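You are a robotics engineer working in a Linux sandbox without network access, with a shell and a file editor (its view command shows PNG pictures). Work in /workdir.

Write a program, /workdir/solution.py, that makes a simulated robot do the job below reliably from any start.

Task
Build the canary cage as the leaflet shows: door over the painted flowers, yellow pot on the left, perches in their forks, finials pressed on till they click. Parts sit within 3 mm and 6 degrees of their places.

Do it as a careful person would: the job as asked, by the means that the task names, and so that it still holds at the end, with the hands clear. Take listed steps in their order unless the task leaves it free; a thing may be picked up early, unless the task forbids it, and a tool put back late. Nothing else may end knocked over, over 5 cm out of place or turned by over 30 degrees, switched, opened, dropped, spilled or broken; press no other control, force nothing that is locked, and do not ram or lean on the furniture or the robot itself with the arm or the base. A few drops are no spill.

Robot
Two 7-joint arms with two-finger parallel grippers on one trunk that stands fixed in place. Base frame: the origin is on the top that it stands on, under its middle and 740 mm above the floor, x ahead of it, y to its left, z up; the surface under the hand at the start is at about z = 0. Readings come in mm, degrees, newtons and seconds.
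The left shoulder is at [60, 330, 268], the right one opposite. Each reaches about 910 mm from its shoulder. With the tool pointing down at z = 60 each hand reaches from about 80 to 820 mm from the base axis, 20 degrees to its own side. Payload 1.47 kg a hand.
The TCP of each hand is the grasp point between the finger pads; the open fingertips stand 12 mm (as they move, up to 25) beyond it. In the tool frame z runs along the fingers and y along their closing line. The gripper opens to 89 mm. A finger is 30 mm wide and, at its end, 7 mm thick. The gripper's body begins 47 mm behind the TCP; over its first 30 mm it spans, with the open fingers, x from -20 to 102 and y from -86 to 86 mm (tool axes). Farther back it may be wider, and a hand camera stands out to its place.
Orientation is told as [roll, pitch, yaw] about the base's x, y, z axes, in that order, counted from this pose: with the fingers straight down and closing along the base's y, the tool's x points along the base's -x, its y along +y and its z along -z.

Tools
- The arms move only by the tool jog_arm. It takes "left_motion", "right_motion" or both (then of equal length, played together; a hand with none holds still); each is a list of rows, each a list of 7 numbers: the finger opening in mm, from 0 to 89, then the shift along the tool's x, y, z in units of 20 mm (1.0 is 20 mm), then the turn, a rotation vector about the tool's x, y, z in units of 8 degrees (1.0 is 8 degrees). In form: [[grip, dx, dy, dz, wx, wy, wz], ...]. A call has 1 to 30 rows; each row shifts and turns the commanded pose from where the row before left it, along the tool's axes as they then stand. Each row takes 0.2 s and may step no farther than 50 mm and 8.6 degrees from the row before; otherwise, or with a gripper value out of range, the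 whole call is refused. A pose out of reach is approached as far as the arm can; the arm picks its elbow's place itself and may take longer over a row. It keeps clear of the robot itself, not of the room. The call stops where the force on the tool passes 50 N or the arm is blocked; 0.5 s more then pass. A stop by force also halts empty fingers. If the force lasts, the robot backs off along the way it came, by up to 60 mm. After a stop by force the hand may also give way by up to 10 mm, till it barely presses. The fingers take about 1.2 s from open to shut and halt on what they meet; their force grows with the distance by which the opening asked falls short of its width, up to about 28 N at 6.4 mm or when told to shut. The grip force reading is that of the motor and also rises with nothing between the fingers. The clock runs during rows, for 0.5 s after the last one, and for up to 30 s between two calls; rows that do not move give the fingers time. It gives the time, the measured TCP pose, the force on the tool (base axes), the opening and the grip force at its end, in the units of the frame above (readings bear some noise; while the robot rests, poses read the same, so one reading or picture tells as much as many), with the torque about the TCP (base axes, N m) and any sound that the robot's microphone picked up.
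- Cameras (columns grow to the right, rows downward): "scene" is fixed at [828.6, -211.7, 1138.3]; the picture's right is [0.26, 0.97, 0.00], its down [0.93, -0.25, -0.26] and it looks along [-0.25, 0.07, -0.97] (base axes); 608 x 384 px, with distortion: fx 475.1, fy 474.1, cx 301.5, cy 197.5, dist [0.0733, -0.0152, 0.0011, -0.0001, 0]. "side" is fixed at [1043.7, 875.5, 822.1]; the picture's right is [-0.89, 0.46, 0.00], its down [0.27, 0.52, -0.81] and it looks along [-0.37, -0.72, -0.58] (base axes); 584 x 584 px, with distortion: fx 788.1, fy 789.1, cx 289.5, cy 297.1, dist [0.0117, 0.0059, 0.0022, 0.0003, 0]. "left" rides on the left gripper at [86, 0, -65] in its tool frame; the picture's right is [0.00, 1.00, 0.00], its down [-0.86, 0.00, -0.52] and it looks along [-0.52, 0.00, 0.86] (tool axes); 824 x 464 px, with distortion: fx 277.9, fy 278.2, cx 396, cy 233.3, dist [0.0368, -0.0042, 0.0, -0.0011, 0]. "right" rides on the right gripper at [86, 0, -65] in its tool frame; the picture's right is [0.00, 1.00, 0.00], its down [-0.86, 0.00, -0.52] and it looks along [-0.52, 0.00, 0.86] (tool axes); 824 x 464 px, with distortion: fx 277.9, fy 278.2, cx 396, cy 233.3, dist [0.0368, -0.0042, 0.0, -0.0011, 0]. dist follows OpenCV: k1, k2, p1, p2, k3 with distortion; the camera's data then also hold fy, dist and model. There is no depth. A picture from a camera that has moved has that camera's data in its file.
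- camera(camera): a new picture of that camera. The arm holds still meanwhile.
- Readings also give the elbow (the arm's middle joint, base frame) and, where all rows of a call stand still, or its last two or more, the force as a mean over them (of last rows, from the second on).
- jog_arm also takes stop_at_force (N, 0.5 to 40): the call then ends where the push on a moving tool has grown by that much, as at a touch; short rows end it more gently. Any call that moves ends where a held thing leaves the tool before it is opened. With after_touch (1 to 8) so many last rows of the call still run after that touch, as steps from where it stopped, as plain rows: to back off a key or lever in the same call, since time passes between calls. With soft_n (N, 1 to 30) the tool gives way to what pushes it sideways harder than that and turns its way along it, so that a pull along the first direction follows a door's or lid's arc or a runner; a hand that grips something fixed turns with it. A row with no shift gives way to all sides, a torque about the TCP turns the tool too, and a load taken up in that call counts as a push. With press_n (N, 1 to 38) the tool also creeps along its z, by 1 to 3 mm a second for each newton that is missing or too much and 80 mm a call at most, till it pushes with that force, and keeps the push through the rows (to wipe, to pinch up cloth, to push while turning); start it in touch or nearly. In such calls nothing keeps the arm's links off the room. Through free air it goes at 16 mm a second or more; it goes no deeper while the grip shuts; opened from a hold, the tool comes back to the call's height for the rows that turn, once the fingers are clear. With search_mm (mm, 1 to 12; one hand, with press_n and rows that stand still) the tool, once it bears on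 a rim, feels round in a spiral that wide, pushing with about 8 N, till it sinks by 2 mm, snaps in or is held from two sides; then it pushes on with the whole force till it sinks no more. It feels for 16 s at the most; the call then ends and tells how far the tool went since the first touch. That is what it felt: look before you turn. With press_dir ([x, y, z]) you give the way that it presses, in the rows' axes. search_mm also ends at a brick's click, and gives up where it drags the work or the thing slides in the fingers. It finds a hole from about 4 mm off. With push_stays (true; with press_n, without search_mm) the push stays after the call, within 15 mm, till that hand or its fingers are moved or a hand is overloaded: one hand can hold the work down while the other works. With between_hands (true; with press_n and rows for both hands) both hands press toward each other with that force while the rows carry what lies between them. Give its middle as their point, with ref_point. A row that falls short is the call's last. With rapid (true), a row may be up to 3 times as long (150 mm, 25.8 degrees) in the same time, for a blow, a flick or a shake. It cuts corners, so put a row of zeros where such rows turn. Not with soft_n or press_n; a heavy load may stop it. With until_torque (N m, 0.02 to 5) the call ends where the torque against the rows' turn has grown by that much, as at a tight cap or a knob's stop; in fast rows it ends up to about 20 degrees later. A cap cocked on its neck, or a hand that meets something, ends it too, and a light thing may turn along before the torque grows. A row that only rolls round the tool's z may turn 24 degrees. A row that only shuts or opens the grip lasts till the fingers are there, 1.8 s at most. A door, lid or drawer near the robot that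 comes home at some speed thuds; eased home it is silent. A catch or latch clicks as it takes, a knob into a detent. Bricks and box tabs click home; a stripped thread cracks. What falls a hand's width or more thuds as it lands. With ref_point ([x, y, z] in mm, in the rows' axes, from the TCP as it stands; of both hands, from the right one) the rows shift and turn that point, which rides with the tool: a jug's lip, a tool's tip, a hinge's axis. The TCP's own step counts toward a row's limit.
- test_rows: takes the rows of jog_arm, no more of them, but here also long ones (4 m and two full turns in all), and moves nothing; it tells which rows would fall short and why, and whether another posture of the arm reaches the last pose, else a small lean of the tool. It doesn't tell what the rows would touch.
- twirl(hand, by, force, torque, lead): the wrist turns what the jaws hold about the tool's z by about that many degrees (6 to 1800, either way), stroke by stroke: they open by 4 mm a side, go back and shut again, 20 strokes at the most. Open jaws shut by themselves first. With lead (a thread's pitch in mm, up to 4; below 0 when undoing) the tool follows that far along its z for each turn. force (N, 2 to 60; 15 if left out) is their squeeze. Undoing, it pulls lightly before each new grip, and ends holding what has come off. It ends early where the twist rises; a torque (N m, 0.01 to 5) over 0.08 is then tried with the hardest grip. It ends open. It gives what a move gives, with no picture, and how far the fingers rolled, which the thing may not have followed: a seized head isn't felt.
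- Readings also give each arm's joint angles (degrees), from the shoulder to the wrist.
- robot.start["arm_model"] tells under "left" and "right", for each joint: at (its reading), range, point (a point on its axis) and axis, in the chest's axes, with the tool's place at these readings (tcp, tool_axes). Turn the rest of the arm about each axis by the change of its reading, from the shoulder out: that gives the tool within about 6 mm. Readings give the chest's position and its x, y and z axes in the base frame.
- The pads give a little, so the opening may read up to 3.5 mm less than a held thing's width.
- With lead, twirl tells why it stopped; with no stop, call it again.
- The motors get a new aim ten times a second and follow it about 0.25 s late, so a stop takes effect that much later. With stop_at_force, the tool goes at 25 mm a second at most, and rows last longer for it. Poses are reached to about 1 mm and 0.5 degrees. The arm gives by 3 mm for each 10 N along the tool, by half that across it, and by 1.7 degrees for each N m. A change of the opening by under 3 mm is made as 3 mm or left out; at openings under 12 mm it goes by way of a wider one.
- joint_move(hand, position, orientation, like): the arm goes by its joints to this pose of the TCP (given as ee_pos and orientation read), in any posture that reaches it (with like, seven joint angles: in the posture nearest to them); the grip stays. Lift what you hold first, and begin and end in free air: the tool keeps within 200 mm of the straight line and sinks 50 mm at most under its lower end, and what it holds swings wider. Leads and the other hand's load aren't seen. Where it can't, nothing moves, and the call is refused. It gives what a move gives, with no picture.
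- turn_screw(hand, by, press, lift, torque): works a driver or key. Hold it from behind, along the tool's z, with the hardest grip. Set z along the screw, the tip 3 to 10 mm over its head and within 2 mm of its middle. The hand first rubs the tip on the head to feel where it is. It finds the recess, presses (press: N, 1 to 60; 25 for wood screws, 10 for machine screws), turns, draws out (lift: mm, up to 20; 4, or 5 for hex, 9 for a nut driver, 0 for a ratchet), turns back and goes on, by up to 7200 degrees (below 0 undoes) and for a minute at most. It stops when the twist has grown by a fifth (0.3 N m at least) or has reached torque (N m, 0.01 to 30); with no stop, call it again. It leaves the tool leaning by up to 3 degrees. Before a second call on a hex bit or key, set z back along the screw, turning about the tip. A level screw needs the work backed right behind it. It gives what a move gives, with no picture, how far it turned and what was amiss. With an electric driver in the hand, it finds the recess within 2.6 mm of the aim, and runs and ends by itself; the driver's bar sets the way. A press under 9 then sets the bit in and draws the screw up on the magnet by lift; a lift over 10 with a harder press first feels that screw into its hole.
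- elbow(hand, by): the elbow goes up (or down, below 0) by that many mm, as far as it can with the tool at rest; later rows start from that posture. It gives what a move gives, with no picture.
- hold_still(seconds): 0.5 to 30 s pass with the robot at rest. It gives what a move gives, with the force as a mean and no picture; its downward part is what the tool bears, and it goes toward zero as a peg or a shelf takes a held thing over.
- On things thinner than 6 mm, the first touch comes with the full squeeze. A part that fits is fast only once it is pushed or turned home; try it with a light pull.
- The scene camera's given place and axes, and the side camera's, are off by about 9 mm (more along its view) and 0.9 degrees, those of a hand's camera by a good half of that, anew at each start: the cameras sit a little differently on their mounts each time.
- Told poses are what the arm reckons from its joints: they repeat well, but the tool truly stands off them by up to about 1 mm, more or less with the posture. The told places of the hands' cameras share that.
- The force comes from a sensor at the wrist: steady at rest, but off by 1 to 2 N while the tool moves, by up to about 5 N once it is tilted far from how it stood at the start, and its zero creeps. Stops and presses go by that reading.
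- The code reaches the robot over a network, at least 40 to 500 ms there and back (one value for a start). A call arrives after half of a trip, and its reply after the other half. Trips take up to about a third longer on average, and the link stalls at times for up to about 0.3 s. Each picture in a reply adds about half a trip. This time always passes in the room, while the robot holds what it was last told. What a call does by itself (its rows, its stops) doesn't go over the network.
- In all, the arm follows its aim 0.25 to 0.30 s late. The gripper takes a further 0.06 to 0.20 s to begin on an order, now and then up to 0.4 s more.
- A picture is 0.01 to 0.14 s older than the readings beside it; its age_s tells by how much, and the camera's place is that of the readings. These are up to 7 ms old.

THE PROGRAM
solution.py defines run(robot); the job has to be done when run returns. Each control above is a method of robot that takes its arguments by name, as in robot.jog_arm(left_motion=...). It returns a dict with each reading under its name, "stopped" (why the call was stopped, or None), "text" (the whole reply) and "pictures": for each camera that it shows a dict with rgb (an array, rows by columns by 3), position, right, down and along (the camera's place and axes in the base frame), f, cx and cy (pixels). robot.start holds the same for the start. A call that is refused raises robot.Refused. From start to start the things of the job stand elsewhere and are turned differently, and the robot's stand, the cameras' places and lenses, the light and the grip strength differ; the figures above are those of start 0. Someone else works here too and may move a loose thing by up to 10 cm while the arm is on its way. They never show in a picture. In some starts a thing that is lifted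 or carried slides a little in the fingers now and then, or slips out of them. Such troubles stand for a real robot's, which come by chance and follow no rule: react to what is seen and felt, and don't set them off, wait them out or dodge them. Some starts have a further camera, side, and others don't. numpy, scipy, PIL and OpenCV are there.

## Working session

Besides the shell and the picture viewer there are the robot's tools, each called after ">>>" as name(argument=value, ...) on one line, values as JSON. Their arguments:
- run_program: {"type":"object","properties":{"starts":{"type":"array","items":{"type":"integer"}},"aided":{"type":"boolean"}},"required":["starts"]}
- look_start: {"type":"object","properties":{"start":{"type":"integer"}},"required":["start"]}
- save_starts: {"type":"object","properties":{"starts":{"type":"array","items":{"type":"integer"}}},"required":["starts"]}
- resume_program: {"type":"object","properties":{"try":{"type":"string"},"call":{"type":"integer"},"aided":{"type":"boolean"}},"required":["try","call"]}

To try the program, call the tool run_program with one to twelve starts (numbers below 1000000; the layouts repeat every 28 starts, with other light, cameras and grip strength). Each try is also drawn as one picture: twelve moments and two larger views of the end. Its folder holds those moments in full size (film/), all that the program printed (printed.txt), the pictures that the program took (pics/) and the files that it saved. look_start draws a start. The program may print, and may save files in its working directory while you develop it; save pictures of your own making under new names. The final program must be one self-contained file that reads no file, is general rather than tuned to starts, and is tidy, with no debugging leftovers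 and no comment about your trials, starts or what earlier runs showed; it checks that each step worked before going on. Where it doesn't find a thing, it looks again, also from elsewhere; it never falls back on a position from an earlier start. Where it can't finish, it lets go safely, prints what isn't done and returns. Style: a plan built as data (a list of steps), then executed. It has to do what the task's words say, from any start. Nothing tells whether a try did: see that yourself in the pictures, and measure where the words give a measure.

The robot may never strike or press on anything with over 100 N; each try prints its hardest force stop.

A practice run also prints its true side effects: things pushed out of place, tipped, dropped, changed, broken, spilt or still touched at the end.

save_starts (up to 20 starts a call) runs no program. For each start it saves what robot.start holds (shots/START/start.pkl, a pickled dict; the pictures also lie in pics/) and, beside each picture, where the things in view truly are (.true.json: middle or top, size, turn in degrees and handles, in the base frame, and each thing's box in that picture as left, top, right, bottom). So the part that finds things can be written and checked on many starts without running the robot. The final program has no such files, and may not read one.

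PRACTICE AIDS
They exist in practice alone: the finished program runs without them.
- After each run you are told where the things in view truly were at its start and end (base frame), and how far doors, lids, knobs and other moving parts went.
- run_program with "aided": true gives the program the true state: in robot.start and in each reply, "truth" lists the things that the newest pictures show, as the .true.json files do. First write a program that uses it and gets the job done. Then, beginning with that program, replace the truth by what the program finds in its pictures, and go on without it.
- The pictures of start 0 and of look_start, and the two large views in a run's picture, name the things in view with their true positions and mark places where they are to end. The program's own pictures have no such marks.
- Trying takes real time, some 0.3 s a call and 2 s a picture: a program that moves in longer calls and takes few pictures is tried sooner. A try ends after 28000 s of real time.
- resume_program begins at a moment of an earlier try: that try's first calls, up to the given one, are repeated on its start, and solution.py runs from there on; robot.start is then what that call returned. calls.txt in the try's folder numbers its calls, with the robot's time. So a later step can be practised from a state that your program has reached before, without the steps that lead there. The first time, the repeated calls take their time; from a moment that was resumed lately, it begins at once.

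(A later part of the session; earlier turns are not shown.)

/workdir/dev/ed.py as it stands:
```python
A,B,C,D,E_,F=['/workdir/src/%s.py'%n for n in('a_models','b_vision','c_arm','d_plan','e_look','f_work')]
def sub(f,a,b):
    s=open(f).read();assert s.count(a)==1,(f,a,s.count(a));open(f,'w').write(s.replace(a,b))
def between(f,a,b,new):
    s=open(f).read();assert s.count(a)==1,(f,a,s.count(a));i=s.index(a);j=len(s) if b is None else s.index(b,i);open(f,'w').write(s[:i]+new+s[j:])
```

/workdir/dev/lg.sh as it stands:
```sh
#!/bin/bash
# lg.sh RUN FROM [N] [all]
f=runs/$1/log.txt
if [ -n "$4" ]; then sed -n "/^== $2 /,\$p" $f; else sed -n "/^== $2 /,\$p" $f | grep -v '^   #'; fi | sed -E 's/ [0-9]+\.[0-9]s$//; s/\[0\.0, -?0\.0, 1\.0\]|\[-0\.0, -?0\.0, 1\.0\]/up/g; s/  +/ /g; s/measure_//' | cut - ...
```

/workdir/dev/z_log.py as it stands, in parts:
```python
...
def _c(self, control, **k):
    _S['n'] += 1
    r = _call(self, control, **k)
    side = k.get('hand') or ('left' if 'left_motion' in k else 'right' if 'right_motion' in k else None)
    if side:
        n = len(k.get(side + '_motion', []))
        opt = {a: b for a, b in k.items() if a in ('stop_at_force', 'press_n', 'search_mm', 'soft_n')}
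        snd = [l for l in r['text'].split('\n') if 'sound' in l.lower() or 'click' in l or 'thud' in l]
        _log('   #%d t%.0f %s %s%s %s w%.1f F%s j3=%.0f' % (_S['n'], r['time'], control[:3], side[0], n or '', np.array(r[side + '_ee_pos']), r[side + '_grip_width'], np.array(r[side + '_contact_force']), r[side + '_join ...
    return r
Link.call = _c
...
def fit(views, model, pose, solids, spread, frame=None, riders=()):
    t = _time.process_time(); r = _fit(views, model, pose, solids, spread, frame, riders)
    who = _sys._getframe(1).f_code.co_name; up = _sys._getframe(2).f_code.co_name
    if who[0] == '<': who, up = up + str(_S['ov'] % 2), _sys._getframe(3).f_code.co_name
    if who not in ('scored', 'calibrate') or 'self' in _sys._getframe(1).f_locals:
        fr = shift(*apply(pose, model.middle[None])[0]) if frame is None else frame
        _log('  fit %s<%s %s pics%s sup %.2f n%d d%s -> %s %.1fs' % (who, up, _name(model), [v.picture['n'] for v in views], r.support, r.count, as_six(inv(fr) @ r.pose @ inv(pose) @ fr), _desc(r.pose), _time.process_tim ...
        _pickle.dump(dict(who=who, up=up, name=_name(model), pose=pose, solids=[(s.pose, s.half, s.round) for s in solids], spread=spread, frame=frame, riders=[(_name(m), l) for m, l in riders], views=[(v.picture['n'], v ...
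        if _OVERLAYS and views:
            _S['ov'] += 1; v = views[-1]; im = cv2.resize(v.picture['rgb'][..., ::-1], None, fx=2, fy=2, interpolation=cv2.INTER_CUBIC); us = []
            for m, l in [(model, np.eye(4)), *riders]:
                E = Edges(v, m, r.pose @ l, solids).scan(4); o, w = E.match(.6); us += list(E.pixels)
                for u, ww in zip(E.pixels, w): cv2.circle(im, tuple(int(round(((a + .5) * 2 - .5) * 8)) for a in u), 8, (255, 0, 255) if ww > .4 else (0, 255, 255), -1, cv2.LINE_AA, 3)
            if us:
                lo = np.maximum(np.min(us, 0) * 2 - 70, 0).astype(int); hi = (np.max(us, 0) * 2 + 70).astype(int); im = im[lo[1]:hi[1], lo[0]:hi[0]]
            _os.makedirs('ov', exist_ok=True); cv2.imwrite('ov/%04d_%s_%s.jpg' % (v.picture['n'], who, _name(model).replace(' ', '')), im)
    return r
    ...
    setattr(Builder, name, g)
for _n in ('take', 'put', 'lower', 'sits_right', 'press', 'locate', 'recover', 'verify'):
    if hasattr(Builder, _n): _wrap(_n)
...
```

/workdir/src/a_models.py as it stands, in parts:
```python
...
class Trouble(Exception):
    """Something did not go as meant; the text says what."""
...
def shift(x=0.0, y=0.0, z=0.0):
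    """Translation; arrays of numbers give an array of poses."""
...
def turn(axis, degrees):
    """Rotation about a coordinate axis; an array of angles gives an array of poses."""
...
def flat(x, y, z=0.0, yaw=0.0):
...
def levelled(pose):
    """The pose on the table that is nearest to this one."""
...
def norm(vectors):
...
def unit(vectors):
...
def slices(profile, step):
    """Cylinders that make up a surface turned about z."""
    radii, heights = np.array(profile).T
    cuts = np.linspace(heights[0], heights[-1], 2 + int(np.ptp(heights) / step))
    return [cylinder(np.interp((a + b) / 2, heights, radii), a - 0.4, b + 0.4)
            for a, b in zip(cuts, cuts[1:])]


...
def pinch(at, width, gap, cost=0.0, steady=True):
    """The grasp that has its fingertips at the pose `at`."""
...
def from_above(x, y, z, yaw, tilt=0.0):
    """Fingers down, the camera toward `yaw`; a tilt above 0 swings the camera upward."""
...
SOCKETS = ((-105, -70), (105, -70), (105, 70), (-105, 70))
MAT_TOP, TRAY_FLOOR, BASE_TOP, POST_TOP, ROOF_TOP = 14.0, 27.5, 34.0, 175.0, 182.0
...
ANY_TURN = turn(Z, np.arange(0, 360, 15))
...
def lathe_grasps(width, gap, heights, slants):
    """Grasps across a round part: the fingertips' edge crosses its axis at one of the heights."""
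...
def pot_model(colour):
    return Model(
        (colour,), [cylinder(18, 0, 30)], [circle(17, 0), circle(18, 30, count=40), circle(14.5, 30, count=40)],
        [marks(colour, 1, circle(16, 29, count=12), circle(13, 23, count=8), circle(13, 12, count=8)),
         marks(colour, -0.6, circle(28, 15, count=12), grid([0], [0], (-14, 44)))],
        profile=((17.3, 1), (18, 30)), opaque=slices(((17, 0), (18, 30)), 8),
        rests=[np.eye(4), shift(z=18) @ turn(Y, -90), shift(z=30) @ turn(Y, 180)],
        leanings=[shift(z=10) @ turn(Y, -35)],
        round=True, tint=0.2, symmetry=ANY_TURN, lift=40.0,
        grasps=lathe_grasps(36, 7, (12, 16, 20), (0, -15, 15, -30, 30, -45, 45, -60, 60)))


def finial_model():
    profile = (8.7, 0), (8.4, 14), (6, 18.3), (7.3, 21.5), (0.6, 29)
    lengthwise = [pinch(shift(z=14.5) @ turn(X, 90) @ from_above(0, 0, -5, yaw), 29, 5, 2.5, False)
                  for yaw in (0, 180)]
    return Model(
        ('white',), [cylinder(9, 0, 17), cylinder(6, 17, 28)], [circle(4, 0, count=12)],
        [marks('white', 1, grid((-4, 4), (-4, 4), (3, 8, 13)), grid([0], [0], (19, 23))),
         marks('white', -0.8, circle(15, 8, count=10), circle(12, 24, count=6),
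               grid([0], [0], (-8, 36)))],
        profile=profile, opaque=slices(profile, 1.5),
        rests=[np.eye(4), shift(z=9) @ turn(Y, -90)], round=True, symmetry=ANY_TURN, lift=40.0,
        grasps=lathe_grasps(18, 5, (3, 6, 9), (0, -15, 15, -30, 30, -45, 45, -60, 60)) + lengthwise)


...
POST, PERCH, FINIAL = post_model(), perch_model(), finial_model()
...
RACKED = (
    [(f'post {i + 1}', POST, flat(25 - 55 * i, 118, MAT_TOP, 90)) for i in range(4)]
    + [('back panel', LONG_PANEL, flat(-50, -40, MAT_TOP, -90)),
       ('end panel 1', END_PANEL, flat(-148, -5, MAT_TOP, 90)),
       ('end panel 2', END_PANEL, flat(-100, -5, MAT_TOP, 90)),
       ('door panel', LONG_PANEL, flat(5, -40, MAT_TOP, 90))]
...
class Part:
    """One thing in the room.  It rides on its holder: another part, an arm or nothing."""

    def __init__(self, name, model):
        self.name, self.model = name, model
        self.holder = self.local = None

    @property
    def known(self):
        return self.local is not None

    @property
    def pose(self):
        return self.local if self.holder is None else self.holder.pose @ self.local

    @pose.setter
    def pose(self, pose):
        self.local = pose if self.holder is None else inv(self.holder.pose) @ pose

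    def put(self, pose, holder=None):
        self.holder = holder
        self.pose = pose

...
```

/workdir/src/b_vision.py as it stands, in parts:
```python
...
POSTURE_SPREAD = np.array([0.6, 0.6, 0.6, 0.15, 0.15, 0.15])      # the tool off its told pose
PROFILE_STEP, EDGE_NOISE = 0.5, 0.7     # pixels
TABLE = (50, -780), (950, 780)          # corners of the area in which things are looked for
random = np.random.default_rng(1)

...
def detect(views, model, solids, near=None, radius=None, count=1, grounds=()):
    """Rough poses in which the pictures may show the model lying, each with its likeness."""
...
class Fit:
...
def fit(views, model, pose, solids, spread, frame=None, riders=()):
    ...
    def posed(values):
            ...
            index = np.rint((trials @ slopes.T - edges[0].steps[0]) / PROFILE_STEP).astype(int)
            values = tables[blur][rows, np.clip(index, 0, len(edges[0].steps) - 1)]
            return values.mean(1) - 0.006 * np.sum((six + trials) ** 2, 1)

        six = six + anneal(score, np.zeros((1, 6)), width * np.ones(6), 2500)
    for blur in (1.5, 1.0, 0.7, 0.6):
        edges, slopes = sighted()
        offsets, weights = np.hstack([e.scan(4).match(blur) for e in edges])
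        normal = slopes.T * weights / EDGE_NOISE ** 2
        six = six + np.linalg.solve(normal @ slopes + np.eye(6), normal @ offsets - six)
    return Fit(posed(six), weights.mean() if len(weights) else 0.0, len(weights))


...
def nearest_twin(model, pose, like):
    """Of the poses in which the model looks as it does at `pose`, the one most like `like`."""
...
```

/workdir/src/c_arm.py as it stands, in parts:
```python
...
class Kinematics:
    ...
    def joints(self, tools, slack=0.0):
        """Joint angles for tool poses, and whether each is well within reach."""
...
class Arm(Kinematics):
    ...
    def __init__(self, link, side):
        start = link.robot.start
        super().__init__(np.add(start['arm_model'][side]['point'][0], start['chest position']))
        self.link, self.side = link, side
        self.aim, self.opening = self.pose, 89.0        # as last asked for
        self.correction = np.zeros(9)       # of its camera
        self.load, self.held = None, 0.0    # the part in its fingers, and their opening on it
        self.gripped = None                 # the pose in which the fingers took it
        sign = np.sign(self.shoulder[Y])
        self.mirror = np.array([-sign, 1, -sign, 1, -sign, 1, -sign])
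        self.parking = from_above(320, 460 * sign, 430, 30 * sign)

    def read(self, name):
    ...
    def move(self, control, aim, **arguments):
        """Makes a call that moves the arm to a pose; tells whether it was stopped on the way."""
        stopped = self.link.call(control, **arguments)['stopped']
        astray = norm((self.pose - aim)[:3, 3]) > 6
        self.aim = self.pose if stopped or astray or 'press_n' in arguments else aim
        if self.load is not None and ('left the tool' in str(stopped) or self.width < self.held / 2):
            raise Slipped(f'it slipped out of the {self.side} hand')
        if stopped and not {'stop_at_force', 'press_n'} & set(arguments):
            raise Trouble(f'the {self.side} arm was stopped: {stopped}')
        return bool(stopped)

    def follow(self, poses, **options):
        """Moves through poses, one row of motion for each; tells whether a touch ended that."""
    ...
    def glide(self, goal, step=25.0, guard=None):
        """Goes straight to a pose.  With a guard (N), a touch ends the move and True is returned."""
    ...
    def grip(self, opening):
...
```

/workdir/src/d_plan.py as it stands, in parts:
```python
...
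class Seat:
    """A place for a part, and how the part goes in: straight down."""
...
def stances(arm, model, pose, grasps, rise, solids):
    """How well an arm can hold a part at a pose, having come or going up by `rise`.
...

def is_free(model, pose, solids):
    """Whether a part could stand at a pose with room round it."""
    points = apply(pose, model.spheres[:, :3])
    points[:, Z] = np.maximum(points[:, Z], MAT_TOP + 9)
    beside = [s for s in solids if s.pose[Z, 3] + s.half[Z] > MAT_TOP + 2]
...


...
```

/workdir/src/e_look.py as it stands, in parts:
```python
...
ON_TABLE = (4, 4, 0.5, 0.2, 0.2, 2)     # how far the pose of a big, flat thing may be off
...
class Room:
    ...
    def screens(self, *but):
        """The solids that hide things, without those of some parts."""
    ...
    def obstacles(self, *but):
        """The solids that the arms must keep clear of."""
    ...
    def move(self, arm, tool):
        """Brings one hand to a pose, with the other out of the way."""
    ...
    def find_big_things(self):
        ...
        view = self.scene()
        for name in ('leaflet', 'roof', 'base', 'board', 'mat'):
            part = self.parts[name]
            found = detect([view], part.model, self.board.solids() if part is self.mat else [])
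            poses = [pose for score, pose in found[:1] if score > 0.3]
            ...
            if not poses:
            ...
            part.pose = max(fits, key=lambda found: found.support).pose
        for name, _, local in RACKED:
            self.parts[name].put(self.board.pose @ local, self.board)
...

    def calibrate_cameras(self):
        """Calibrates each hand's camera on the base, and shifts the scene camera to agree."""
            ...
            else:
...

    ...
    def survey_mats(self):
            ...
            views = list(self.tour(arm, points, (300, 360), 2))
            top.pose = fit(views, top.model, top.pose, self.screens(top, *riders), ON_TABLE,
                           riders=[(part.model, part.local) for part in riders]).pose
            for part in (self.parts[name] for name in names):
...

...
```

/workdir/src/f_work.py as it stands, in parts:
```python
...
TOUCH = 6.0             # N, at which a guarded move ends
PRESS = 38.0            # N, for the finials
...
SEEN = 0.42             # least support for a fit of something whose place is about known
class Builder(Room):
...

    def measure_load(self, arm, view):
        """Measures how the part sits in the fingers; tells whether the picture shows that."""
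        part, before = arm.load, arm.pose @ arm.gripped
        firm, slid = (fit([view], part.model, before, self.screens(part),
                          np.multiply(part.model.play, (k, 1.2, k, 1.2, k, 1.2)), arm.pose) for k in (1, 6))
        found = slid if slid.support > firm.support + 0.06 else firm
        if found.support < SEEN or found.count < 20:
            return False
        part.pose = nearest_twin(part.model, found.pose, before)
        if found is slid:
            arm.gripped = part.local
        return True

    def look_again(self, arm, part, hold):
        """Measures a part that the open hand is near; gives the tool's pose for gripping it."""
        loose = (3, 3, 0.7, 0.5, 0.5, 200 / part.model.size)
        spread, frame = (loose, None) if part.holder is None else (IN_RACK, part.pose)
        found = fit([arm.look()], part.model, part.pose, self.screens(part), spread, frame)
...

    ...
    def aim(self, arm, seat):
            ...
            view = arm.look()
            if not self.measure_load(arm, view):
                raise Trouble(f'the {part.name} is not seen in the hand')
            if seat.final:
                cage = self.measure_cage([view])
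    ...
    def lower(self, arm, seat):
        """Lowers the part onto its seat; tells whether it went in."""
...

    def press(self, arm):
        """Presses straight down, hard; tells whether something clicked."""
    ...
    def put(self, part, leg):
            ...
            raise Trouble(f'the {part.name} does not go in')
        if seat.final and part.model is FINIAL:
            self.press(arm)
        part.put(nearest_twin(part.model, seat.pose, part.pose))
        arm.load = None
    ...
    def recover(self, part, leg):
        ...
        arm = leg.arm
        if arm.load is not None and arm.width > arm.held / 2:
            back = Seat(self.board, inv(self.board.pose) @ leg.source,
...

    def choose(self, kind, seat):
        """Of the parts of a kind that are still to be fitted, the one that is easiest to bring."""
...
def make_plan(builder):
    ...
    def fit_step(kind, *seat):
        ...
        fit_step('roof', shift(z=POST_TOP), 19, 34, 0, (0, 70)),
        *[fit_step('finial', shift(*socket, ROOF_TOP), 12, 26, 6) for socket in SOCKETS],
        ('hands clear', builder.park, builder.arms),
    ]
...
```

```bash
cd /workdir && python - <<'E'
exec(open('dev/ed.py').read())
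between(B,"        normal = slopes.T * weights","    return Fit(posed(six)",'''        slopes = np.c_[slopes, BLEED * np.concatenate([e.outer for e in edges])]
        normal = slopes.T * weights / EDGE_NOISE ** 2
        six = six + np.linalg.solve(normal @ slopes + np.eye(7), normal @ offsets - np.r_[six, 0])[:6]
''')
sub(B,"PROFILE_STEP, EDGE_NOISE = 0.5, 0.7     # pixels\n","PROFILE_STEP, EDGE_NOISE = 0.5, 0.7     # pixels\nBLEED = 0.4                             # pixels by which a whole outline may look wider\n")
sub(C,"""        if self.load is not None and ('left the tool' in str(stopped) or self.width < self.held / 2):
""","""        if self.load is not None and not self.holding:
""")
sub(C,"""    @property
    def spheres(self):
        if self.load is None:""","""    @property
    def holding(self):
        return self.width > (2 * self.opening + self.held) / 3

    @property
    def spheres(self):
        if self.load is None:""")
sub(F,"arm.load is not None and arm.width > arm.held / 2:","arm.load is not None and arm.holding:")
between(F,"    def measure_load(","    def look_again(",'''    def measure_load(self, arm, view):
        """Measures how the part sits in the fingers: as they took it, unless it has clearly slid."""
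        part, before, pads = arm.load, arm.pose @ arm.gripped, arm.pose @ shift(z=16)
        pads = pads @ turn(Y, np.degrees(np.arctan2(-pads[Z, X], -pads[Z, Z])))
        best = None
        for slide in ((1, 1, 1, 1, 1, 1), (2, 1, 6, 1, 5, 1), (8, 1, 10, 2, 25, 2)):
            if best is None or slide[X] == 2 or best.support < SEEN:
                found = fit([view], part.model, before, self.screens(part),
                            np.multiply(part.model.play, slide), pads)
                needed = best and max(best.support + 0.04 + 3 / (best.count + 1), SEEN + 0.1)
                if best is None or (found.support > needed and found.count > 0.8 * best.count):
                    best, slid = found, best is not None
        if best.support > SEEN and best.count > 20:
            part.pose = nearest_twin(part.model, best.pose, before)
            arm.gripped = part.local if slid else arm.gripped

''')
sub(F,"""            if not self.measure_load(arm, view):
                raise Trouble(f'the {part.name} is not seen in the hand')
""","""            self.measure_load(arm, view)
""")
between(F,"    def press(self","    def put(",'''    def press(self, seat):
        """Presses a finial home with the shut fingertips, till it clicks."""
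        finial = min(self.fitted('finial'), key=lambda part: norm((part.pose - seat.pose)[:3, 3]))
        for arm, tool in plan_pushes(self.arms, seat.pose, self.obstacles(finial))[:4]:
            arm.grip(0)
            try:
                self.move(arm, shift(z=20) @ tool)
            except NoWay:
                continue
            arm.glide(shift(z=-5) @ tool, 2, TOUCH)
            # Under load the arm gives outward as well as upward, so it has to push a little inward.
            way = unit(0.35 * unit((arm.shoulder - tool[:3, 3]) * (1, 1, 0)) - (0, 0, 1))
            heard = arm.clicks
            arm.follow([arm.aim] * 12, press_n=PRESS, press_dir=(way @ tool[:3, :3]).tolist())
            arm.glide(shift(z=30) @ tool, 8)
            if arm.clicks > heard:
                return
        raise Trouble('a finial does not click')

''')
sub(F,"        if seat.final and part.model is FINIAL:\n            self.press(arm)\n","")
sub(F,"    def choose(self",'''    def fitted(self, kind):
        return [part for name, part in self.parts.items()
                if name.startswith(kind) and part.holder is self.base]

    def choose(self''')
sub(F,"        *[fit_step('finial', shift(*socket, ROOF_TOP), 12, 26, 6) for socket in SOCKETS],\n","        *[step for socket in SOCKETS for step in finial_steps(socket)],\n")
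sub(F,"    return [\n        ('arms out",'''    def finial_steps(socket):
        seat = Seat(builder.base, shift(*socket, ROOF_TOP + 1.5), 10.5, 25, 5)
        return ('finial put on', builder.fit_part, ('finial', seat)), ('finial pressed home', builder.press, (seat,))

    return [
        ('arms out''')
sub(C,"        self.gripped = None ","        self.clicks = 0                     # heard while it moved\n        self.gripped = None ")
sub(C,"        astray = norm(","        self.clicks += 'click' in self.link.reading['text'].lower()\n        astray = norm(")
sub(D,"def is_free(",'''def plan_pushes(arms, pose, solids):
    """Arms and tool poses that put the shut fingertips on top of a finial; the best come first."""
    pushes = [pinch(from_above(0, 0, 29, 0, tilt), 0, 0, (tilt / 15) ** 2) for tilt in range(-30, 31, 10)]
    options = []
    for arm in arms:
        tools = pose @ FINIAL.symmetry @ np.array([push.tool for push in pushes])[:, None]
        costs = stances(arm, FINIAL, pose, pushes, 30, solids) + [[push.cost] for push in pushes]
        costs += norm(arm.joints(tools)[0] - arm.posture) / 100
        options += [(cost, arm, tool) for cost, tool in zip(costs.ravel(), tools.reshape(-1, 4, 4))
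                    if np.isfinite(cost)]
    return [option[1:] for option in sorted(options, key=lambda option: option[0])]


def is_free(''')
sub(A,"round=True, symmetry=ANY_TURN, lift=40.0,\n        grasps=lathe_grasps(18,","round=True, symmetry=ANY_TURN, lift=40.0,\n        play=(0.8, 0.4, 0.8, 1, 0.8, 0.7),\n        grasps=lathe_grasps(18,")
sub(A,"round=True, tint=0.2, symmetry=ANY_TURN, lift=40.0,","round=True, tint=0.2, symmetry=ANY_TURN, lift=40.0, play=(1.2, 0.5, 1.2, 0.7, 1.2, 0.7),")
# mat
between(E_,"        for name in ('leaflet', 'roof', 'base', 'board', 'mat'):\n            part = self.parts[name]\n","        for name, _, local in RACKED:",'''        for name in ('leaflet', 'roof', 'base', 'board'):
            part = self.parts[name]
            found = detect([view], part.model, [])
            if not found or found[0][0] < 0.3:
                raise Trouble(f'the {name} is not to be seen')
            part.pose = fit([view], part.model, found[0][1], self.screens(part), ON_TABLE).pose
        self.find_mat([view])
''')
sub(E_,"    def calibrate_cameras(self):",'''    def find_mat(self, views):
        """Finds the mat, most of which may be covered: by the roof at one end, or anyhow."""
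        mat, roof = self.mat, self.parts['roof']
        poses = [levelled(roof.pose @ flat(0, y, 0, 90)) for y in (-75, 75)] + [mat.pose] * mat.known
        poses += [pose for _, pose in detect(views, mat.model, [], roof.middle, 200)]
        fits = [fit(views, mat.model, pose, self.screens(mat), (6, 6, 0.5, 0.2, 0.2, 3)) for pose in poses]
        mat.pose = max(fits, key=lambda found: found.support).pose

    def calibrate_cameras(self):''')
sub(E_,"""            top.pose = fit(views, top.model, top.pose, self.screens(top, *riders), ON_TABLE,
""","""            if top is self.mat:
                self.find_mat(views)
            top.pose = fit(views, top.model, top.pose, self.screens(top, *riders), ON_TABLE,
""")
Z='/workdir/dev/z_log.py'
sub(Z,"        snd = [l for l in r['text'].split('\\n') if 'sound' in l.lower() or 'click' in l or 'thud' in l]\n","        snd = [l[:120] for l in r['text'].split('\\n') if 'sound' in l.lower() or 'click' in l or 'thud' in l]\n        if 'press_n' in k: open('press.txt', 'a').write(r['text'] + '\\n\\n')\n")
sub(Z,"    if who[0] == '<': who, up = up + str(_S['ov'] % 2), _sys._getframe(3).f_code.co_name\n","    if who[0] == '<': who, up = up, _sys._getframe(3).f_code.co_name\n    if who == 'measure_load': who += str(_sys._getframe(1).f_locals['slide'][0])\n")
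sub(Z,"'press', 'locate', 'recover'","'locate', 'recover'")
E
./build.sh resume 020_start12 19
```

```text
resume at call 641
```

>>> resume_program(try="020_start12", call=641, aided=true)

```text
start 12: the program ran to its end; ended at 1241 s after 60 calls; force stops 0; side effects: none; picture: runs/022_start12/film.png
truly, at the start (base frame, mm): cage base middle [585.0, -175.0, 17.0], turned -18.0 degrees; floor tray middle [660.0, -427.0, 23.0], turned 91.0 degrees; cage roof middle [481.0, -478.0, 65.0], turned 91.0 degrees; corner post middle [426.0, 256.0, 106.0], turned 94.0 degrees; corner post middle [480.0, 260.0, 106.0], turned 94.0 degrees; corner post middle [535.0, 264.0, 106.0], turned 94.0 degrees; corner post middle [590.0, 267.0, 106.0], turned 94.0 degrees; door panel middle [576.0, 108.0, 84.0], turned 94.0 degrees; back panel middle [533.0, 105.0, 84.0], turned -86.0 degrees; end panel middle [474.0, 136.0, 84.0], turned 94.0 degrees; end panel middle [426.0, 133.0, 84.0], turned 94.0 degrees; perch middle [633.0, 82.0, 28.0], turned 94.0 degrees; perch middle [676.0, 84.0, 28.0], turned 94.0 degrees; seed pot middle [630.0, 197.0, 29.0], turned 94.0 degrees; water pot middle [650.0, 257.0, 29.0], turned -55.0 degrees; finial middle [674.0, -543.0, 23.0], turned 142.0 degrees
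truly, at the end (base frame, mm): cage base middle [585.0, -175.0, 17.0], turned -18.0 degrees; floor tray middle [585.0, -174.0, 33.0], turned 162.0 degrees; cage roof middle [586.0, -175.0, 226.0], turned 162.0 degrees; corner post middle [664.0, -273.0, 102.0], turned 73.0 degrees; corner post middle [708.0, -140.0, 102.0], turned 162.0 degrees; corner post middle [506.0, -76.0, 102.0], turned -108.0 degrees; corner post middle [464.0, -210.0, 102.0], turned -18.0 degrees; door panel middle [565.0, -236.0, 104.0], turned -17.0 degrees; back panel middle [604.0, -114.0, 104.0], turned 162.0 degrees; end panel middle [686.0, -207.0, 104.0], turned 72.0 degrees; end panel middle [485.0, -143.0, 104.0], turned 72.0 degrees; perch middle [543.0, -160.0, 109.0], turned 72.0 degrees; perch middle [626.0, -188.0, 109.0], turned 72.0 degrees; seed pot middle [533.0, -158.0, 43.0], turned -66.0 degrees; water pot middle [637.0, -191.0, 43.0], turned 32.0 degrees; finial middle [463.0, -210.0, 197.0], turned -111.0 degrees
Stopped at finial pressed home : a finial does not click
```

```bash
cd /workdir && cat runs/022_start12/press.txt | cut -c1-700 | head -60; W=160 dev/lg.sh 022_start12 19 200 all
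```

```text
time: 1201.7
left_ee_pos: [320.0, 460.0, 430.1]
left_orientation: [0.1, -0.2, -150.1]
left_contact_force: [0.8, -0.5, 0.3]
left_mean force: [0.67, -0.58, 0.34]
left_torque: [0.07, 0.11, 0.02]
left_grip_width: 19.5
left_finger_force: 0.0
left_joint angles: [-25.4, -31.8, -0.8, 112.4, -0.3, 99.6, 3.8]
left_elbow: [-39.1, 284.1, 545.1]
right_ee_pos: [463.8, -209.4, 234.8]
right_orientation: [-2.2, -0.6, 87.4]
right_contact_force: [-0.3, -0.1, 40.5]
right_mean force: [-0.38, 0.03, 33.22]
right_torque: [0.0, -0.05, 0.0]
right_grip_width: 0.0
right_finger_force: 20.5
right_joint angles: [16.2, -11.0, 0.5, 128.2, -0.1, 60.5, 109.4]
right_elbow: [55.9, -331.0, 565.9]
right joints allow a turn about the tool's z of: [70.0, -290.0]
chest position: [0.1, 0.1, 267.9]
chest axes: [[1.0, 0.0, 0.0006], [0.0, 1.0, -0.0003], [-0.0006, 0.0003, 1.0]]
heard: snap

time: 1214.0
left_ee_pos: [320.0, 460.0, 430.1]
left_orientation: [0.1, -0.2, -150.1]
left_contact_force: [0.6, -0.5, 0.3]
left_mean force: [0.66, -0.54, 0.35]
left_torque: [0.08, 0.09, 0.02]
left_grip_width: 19.5
left_finger_force: 0.0
left_joint angles: [-25.4, -31.8, -0.8, 112.4, -0.3, 99.6, 3.8]
left_elbow: [-39.1, 284.1, 545.1]
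right_ee_pos: [463.7, -209.3, 234.8]
right_orientation: [-1.9, -1.1, 72.2]
right_contact_force: [-0.2, 0.1, 39.6]
right_mean force: [-0.56, 0.23, 33.19]
right_torque: [-0.05, -0.03, 0.01]
right_grip_width: 0.0
right_finger_force: 20.0
right_joint angles: [14.2, -10.9, 2.4, 128.0, 0.4, 60.7, 124.1]
right_elbow: [55.9, -328.9, 566.0]
right joints allow a turn about the tool's z of: [50.0, -300.0]
chest position: [0.1, 0.1, 267.9]
chest axes: [[1.0, 0.0, 0.0006], [0.0, 1.0, -0.0003], [-0.0006, 0.0003, 1.0]]

time: 1226.7
left_ee_pos: [320.0, 459.9, 430.1]
left_orientation: [0.1, -0.2, -150.1]
left_contact_force: [0.7, -0.5, 0.3]
left_mean force: [0.7, -0.46, 0.32]
left_torque: [0.08, 0.11, 0.02]
left_grip_width: 19.5
left_finger_force: 0.1
left_joint angles: [-25.4, -31.8, -0.8, 112.4, -0.3, 99.6, 3.8]
left_elbow: [-39.1, 284.1, 545.1]
right_ee_pos: [463.8, -209.3, 234.6]
right_orientation: [-2.5, -0.1, 102.3]
right_contact_force: [-0.4, 0.1, 41.0]
== 19 finial put on call 641 real 0
 LEG finial 1 right rest c11.7 at[21. -0. 6.] z[-1.0, 0.0, -0.0] (593.9 -612.5 22.7|-146.3|[0.83, 0.55, 0.0])>(448.7 22.5 22.8|-5.2|[-0.66, -0.75, 0.0])
 LEG finial 2 right rest c11.5 at[21. -0. 6.] z[-1.0, 0.0, -0.0] (649.7 -573.2 22.8|-13.5|[-0.97, 0.23, 0.0])>(448.7 22.5 22.8|-5.2|[-0.66, -0.75, 0.0])
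 LEG finial 3 right rest c12.6 at[20.3 -0. 0.6] z[-0.97, 0.0, 0.26] (715.6 -581.3 23.3|-72.8|[0.3, -0.96, -0.0])>(448.7 22.5 22.8|-5.2|[-0.66, -0.75, 0.0])
 LEG finial 4 right final c8.2 at[20.3 -0. 20.1] z[-0.5, 0.0, -0.87] (685.3 -551.6 23.0|-37.9|[-0.79, 0.62, 0.0])>(464.1 -208.8 183.7|-137.6|up)
 > locate
 #642 t1126 joi r [ 447. -315.9 482.2] w44.2 F[-0.7 -0.3 0.9] j3=0 
 #643 t1128 joi r [ 599.4 -425. 308.5] w44.2 F[-0.4 -0.3 0.4] j3=-4 
 #644 t1130 joi r [ 646.6 -496.2 107.7] w44.2 F[-0.2 -0.1 0.7] j3=0 
 #647 t1134 joi r [ 671.3 -542.8 123.3] w44.2 F[-0.9 0.2 0.9] j3=-0 
 fit inspect<locate mat pics[646, 649] sup 0.02 n156 d[ 0.2 -0.5 -0. -0. 0. 0. ] -> (612.1 -474.4 -0.2|-89.3|up) 0.1s 
 recognise finial pics[646, 649] r15 0.91/0.68/125(687.3 -549.7 22.3|-37.9|[-0.79, 0.61, 0.0]) 0.91/0.68/121(687.3 -549.6 22.0|-37.7|[-0.79, 0.61, 0.02]) 0.86/0
 LEG finial 4 right final c8.2 at[20.3 -0. 20.1] z[-0.5, 0.0, -0.87] (687.3 -549.7 22.3|-37.9|[-0.79, 0.61, 0.0])>(464.1 -208.8 183.7|-137.6|up)
 > take
 #650 t1146 jog r3 [ 671.4 -543.5 122.9] w28.2 F[-1. 0.5 0.8] j3=-0 
 #651 t1148 joi r [ 615.8 -601.6 92.9] w28.2 F[ 0.3 -0.3 0.4] j3=-1 
 #652 t1150 joi r [ 629.1 -595.3 97.4] w28.2 F[ 0.5 -0.5 0.1] j3=-1 
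 #653 t1152 joi r [ 633.8 -508.4 70.3] w28.2 F[-0.3 -0.4 0.5] j3=2 
 fit look_again<take finial pics[655] sup 0.69 n67 d[-0.2 0.3 -0.2 0.1 0.1 -0.3] -> (687.0 -549.4 22.1|-38.2|[-0.79, 0.62, 0.01]) 0.1s T[-0. -0.3 -0.2] t90
 #656 t1156 jog r1 [ 633.9 -507.4 70.8] w28.2 F[-0.6 -0.6 0.5] j3=2 
 #657 t1158 jog r10 [ 664.8 -532.1 47.1] w28.2 F[-0.6 -0.2 0.6] j3=2 {'stop_at_force': 6.0} 
 #658 t1160 jog r5 [ 671.7 -537.5 42.3] w28.2 F[-0.4 -0.2 0.4] j3=2 {'stop_at_force': 6.0} 
 fit look_again<take finial pics[660] sup 0.64 n71 d[-0.3 -0. 0. 0.1 0.2 0.2] -> (686.7 -549.3 22.0|-37.8|[-0.79, 0.61, 0.01]) 0.1s T[ 0.3 -0.3 -0.2] t90
 #661 t1164 jog r3 [ 671.9 -537.2 42.9] w16.3 F[-0.4 -0.3 0.7] j3=2 
 #662 t1166 jog r5 [ 671. -536.6 82.7] w16.3 F[-0.5 -0.4 0.1] j3=2 
 > put
 #663 t1168 jog r6 [ 670.6 -536.6 242.9] w16.3 F[-0.2 -0.4 0.4] j3=-3 
 #664 t1171 joi r [ 622.2 -444.1 269.3] w16.3 F[-0.3 -0.5 0.5] j3=3 
 #665 t1172 joi r [ 542.3 -340.9 256.8] w16.3 F[-0.4 -0.2 0.5] j3=0 
 #666 t1174 joi r [ 448.7 -222.6 243.2] w16.3 F[-1.4 0.3 1.1] j3=1 
 #667 t1176 jog r1 [ 449.2 -222.4 227.8] w16.3 F[-1.3 0.5 1. ] j3=1 
 fit load1<aim finial pics[669] sup 0.55 n39 d[-0.3 -0.2 0.8 -0.5 0.2 0.1] -> (464.2 -208.8 207.8|-137.6|[0.01, -0.01, 1.0]) 0.1s T[-0.4 -0.1 0.2] t1
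 fit load2<aim finial pics[669] sup 0.57 n41 d[-0.7 -0.2 0.8 -0.3 0.6 0.2] -> (464.6 -208.6 207.7|-137.7|[0.01, 0.0, 1.0]) 0.1s T[-0.8 -0.4 0.3] t1
 fit cage<aim base pics[669] sup 0.58 n454 d[-0.1 -1.1 1. 0.1 -0. -0.1] -> (585.2 -174.9 1.0|-17.8|up) 0.5s T[-0.2 -0.1 -1. ] t0
 #670 t1179 jog r1 [ 448. -223.2 229.3] w16.3 F[-1.4 0.8 1. ] j3=1 
 > lower
 #671 t1180 jog r1 [ 448.2 -223.3 219.9] w16.3 F[-1.2 0.4 0.9] j3=1 
 #672 t1183 jog r9 [ 448.5 -223. 208.2] w16.3 F[-1.8 0.7 3.5] j3=0 {'stop_at_force': 6.0} 
 fit load1<lower finial pics[674] sup 0.53 n36 d[ 0.4 -0.1 -0.3 -0.4 -0.2 0.1] -> (463.0 -209.9 188.9|-137.5|[-0.01, -0.0, 1.0]) 0.1s T[ 0.1 1. -0.9] t1
 fit load2<lower finial pics[674] sup 0.62 n40 d[ 0.9 -0.1 -0.1 -0.4 -2.3 0.1] -> (462.8 -210.1 189.1|-137.5|[-0.03, -0.03, 1.0]) 0.1s T[ 0.7 1.6 -1.1] t1
 < lower True
 #675 t1187 jog r3 [ 448.4 -223.1 207.7] w28.2 F[-1.4 0.6 1.2] j3=0 
 #676 t1188 jog r5 [ 427.1 -241.8 255.2] w28.2 F[-1.2 0.6 0.9] j3=0 
 > sits_right
 fit cage<sits_right base pics[678] sup 0.61 n400 d[-0.1 -0.2 1.2 -0. 0.1 -0. ] -> (585.1 -175.0 1.2|-17.8|up) 0.5s T[-0.1 0. -1.2] t0
 fit sits_right<g finial pics[678] sup 0.55 n65 d[ 0.1 0.1 -0.1 0.5 -0.2 -0. ] -> (464.0 -209.4 184.6|-137.5|[-0.0, -0.01, 1.0]) 0.1s T[-1. 0.5 -0.6] t0
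 < sits_right True
== 20 finial pressed home call 678 real 141
 #679 t1193 jog r3 [ 427.3 -241.5 255.1] w0.0 F[-1.1 0.5 1. ] j3=0 
 #680 t1195 joi r [ 464.4 -209.2 258.6] w0.0 F[-0.1 0.3 0.7] j3=0 
 #681 t1198 jog r13 [ 464.8 -209.1 236.4] w0.0 F[-0.5 0.1 5.8] j3=0 {'stop_at_force': 6.0} 
 #682 t1202 jog r12 [ 463.8 -209.4 234.8] w0.0 F[-0.3 -0.1 40.5] j3=0 {'press_n': 38.0} 
 #683 t1204 jog r5 [ 456.1 -212.4 238.6] w0.0 F[-0.1 0.2 0.5] j3=0 
 #684 t1205 jog r2 [ 456.2 -212.2 279.8] w0.0 F[-0.1 0.3 0.5] j3=1 
 #685 t1206 joi r [ 463.6 -209.1 278.6] w0.0 F[0. 0.1 0.8] j3=2 
 #686 t1207 jog r1 [ 463.8 -209.3 258.2] w0.0 F[-0.3 0.1 0.8] j3=2 
 #687 t1211 jog r13 [ 464.2 -209.1 235.4] w0.0 F[-0.5 0.1 4.4] j3=2 {'stop_at_force': 6.0} 
 #688 t1214 jog r12 [ 463.7 -209.3 234.8] w0.0 F[-0.2 0.1 39.6] j3=2 {'press_n': 38.0} 
 #689 t1216 jog r5 [ 456.7 -212.2 240. ] w0.0 F[-0.2 0.2 0.4] j3=2 
 #690 t1217 jog r2 [ 456.6 -212.1 281. ] w0.0 F[-0.6 0.2 0.7] j3=3 
 #691 t1219 joi r [ 463.7 -209.5 279.7] w0.0 F[-0.6 0.4 0.5] j3=1 
 #692 t1220 jog r1 [ 463.6 -209.9 258.6] w0.0 F[-0.1 0.2 0.5] j3=1 
 #693 t1223 jog r13 [ 464.7 -209.8 235.4] w0.0 F[-0.3 0.1 3.8] j3=1 {'stop_at_force': 6.0} 
 #694 t1227 jog r12 [ 463.8 -209.3 234.6] w0.0 F[-0.4 0.1 41. ] j3=1 {'press_n': 38.0} 
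 #695 t1229 jog r5 [ 456.6 -211.5 240.7] w0.0 F[-0.3 0.4 0.5] j3=1 
 #696 t1230 jog r2 [ 456.4 -211.7 280.6] w0.0 F[-0.3 0. 0.7] j3=1 
 #697 t1231 joi r [ 463.5 -209.7 280.4] w0.0 F[-0.4 0. 0.7] j3=0 
 #698 t1232 jog r1 [ 464.1 -209.6 258.6] w0.0 F[-0.3 0.2 0.8] j3=1 
 #699 t1236 jog r13 [ 464.2 -209.7 235.5] w0.0 F[-0.5 0.2 4.3] j3=1 {'stop_at_force': 6.0} 
 #700 t1239 jog r12 [ 463.7 -209.7 234.8] w0.0 F[-0.2 -0.1 39.6] j3=1 {'press_n': 38.0} 
 #701 t1241 jog r5 [ 455.9 -211.8 239.5] w0.0 F[-0.7 0.1 0.4] j3=1 
 !! Trouble a finial does not click
```

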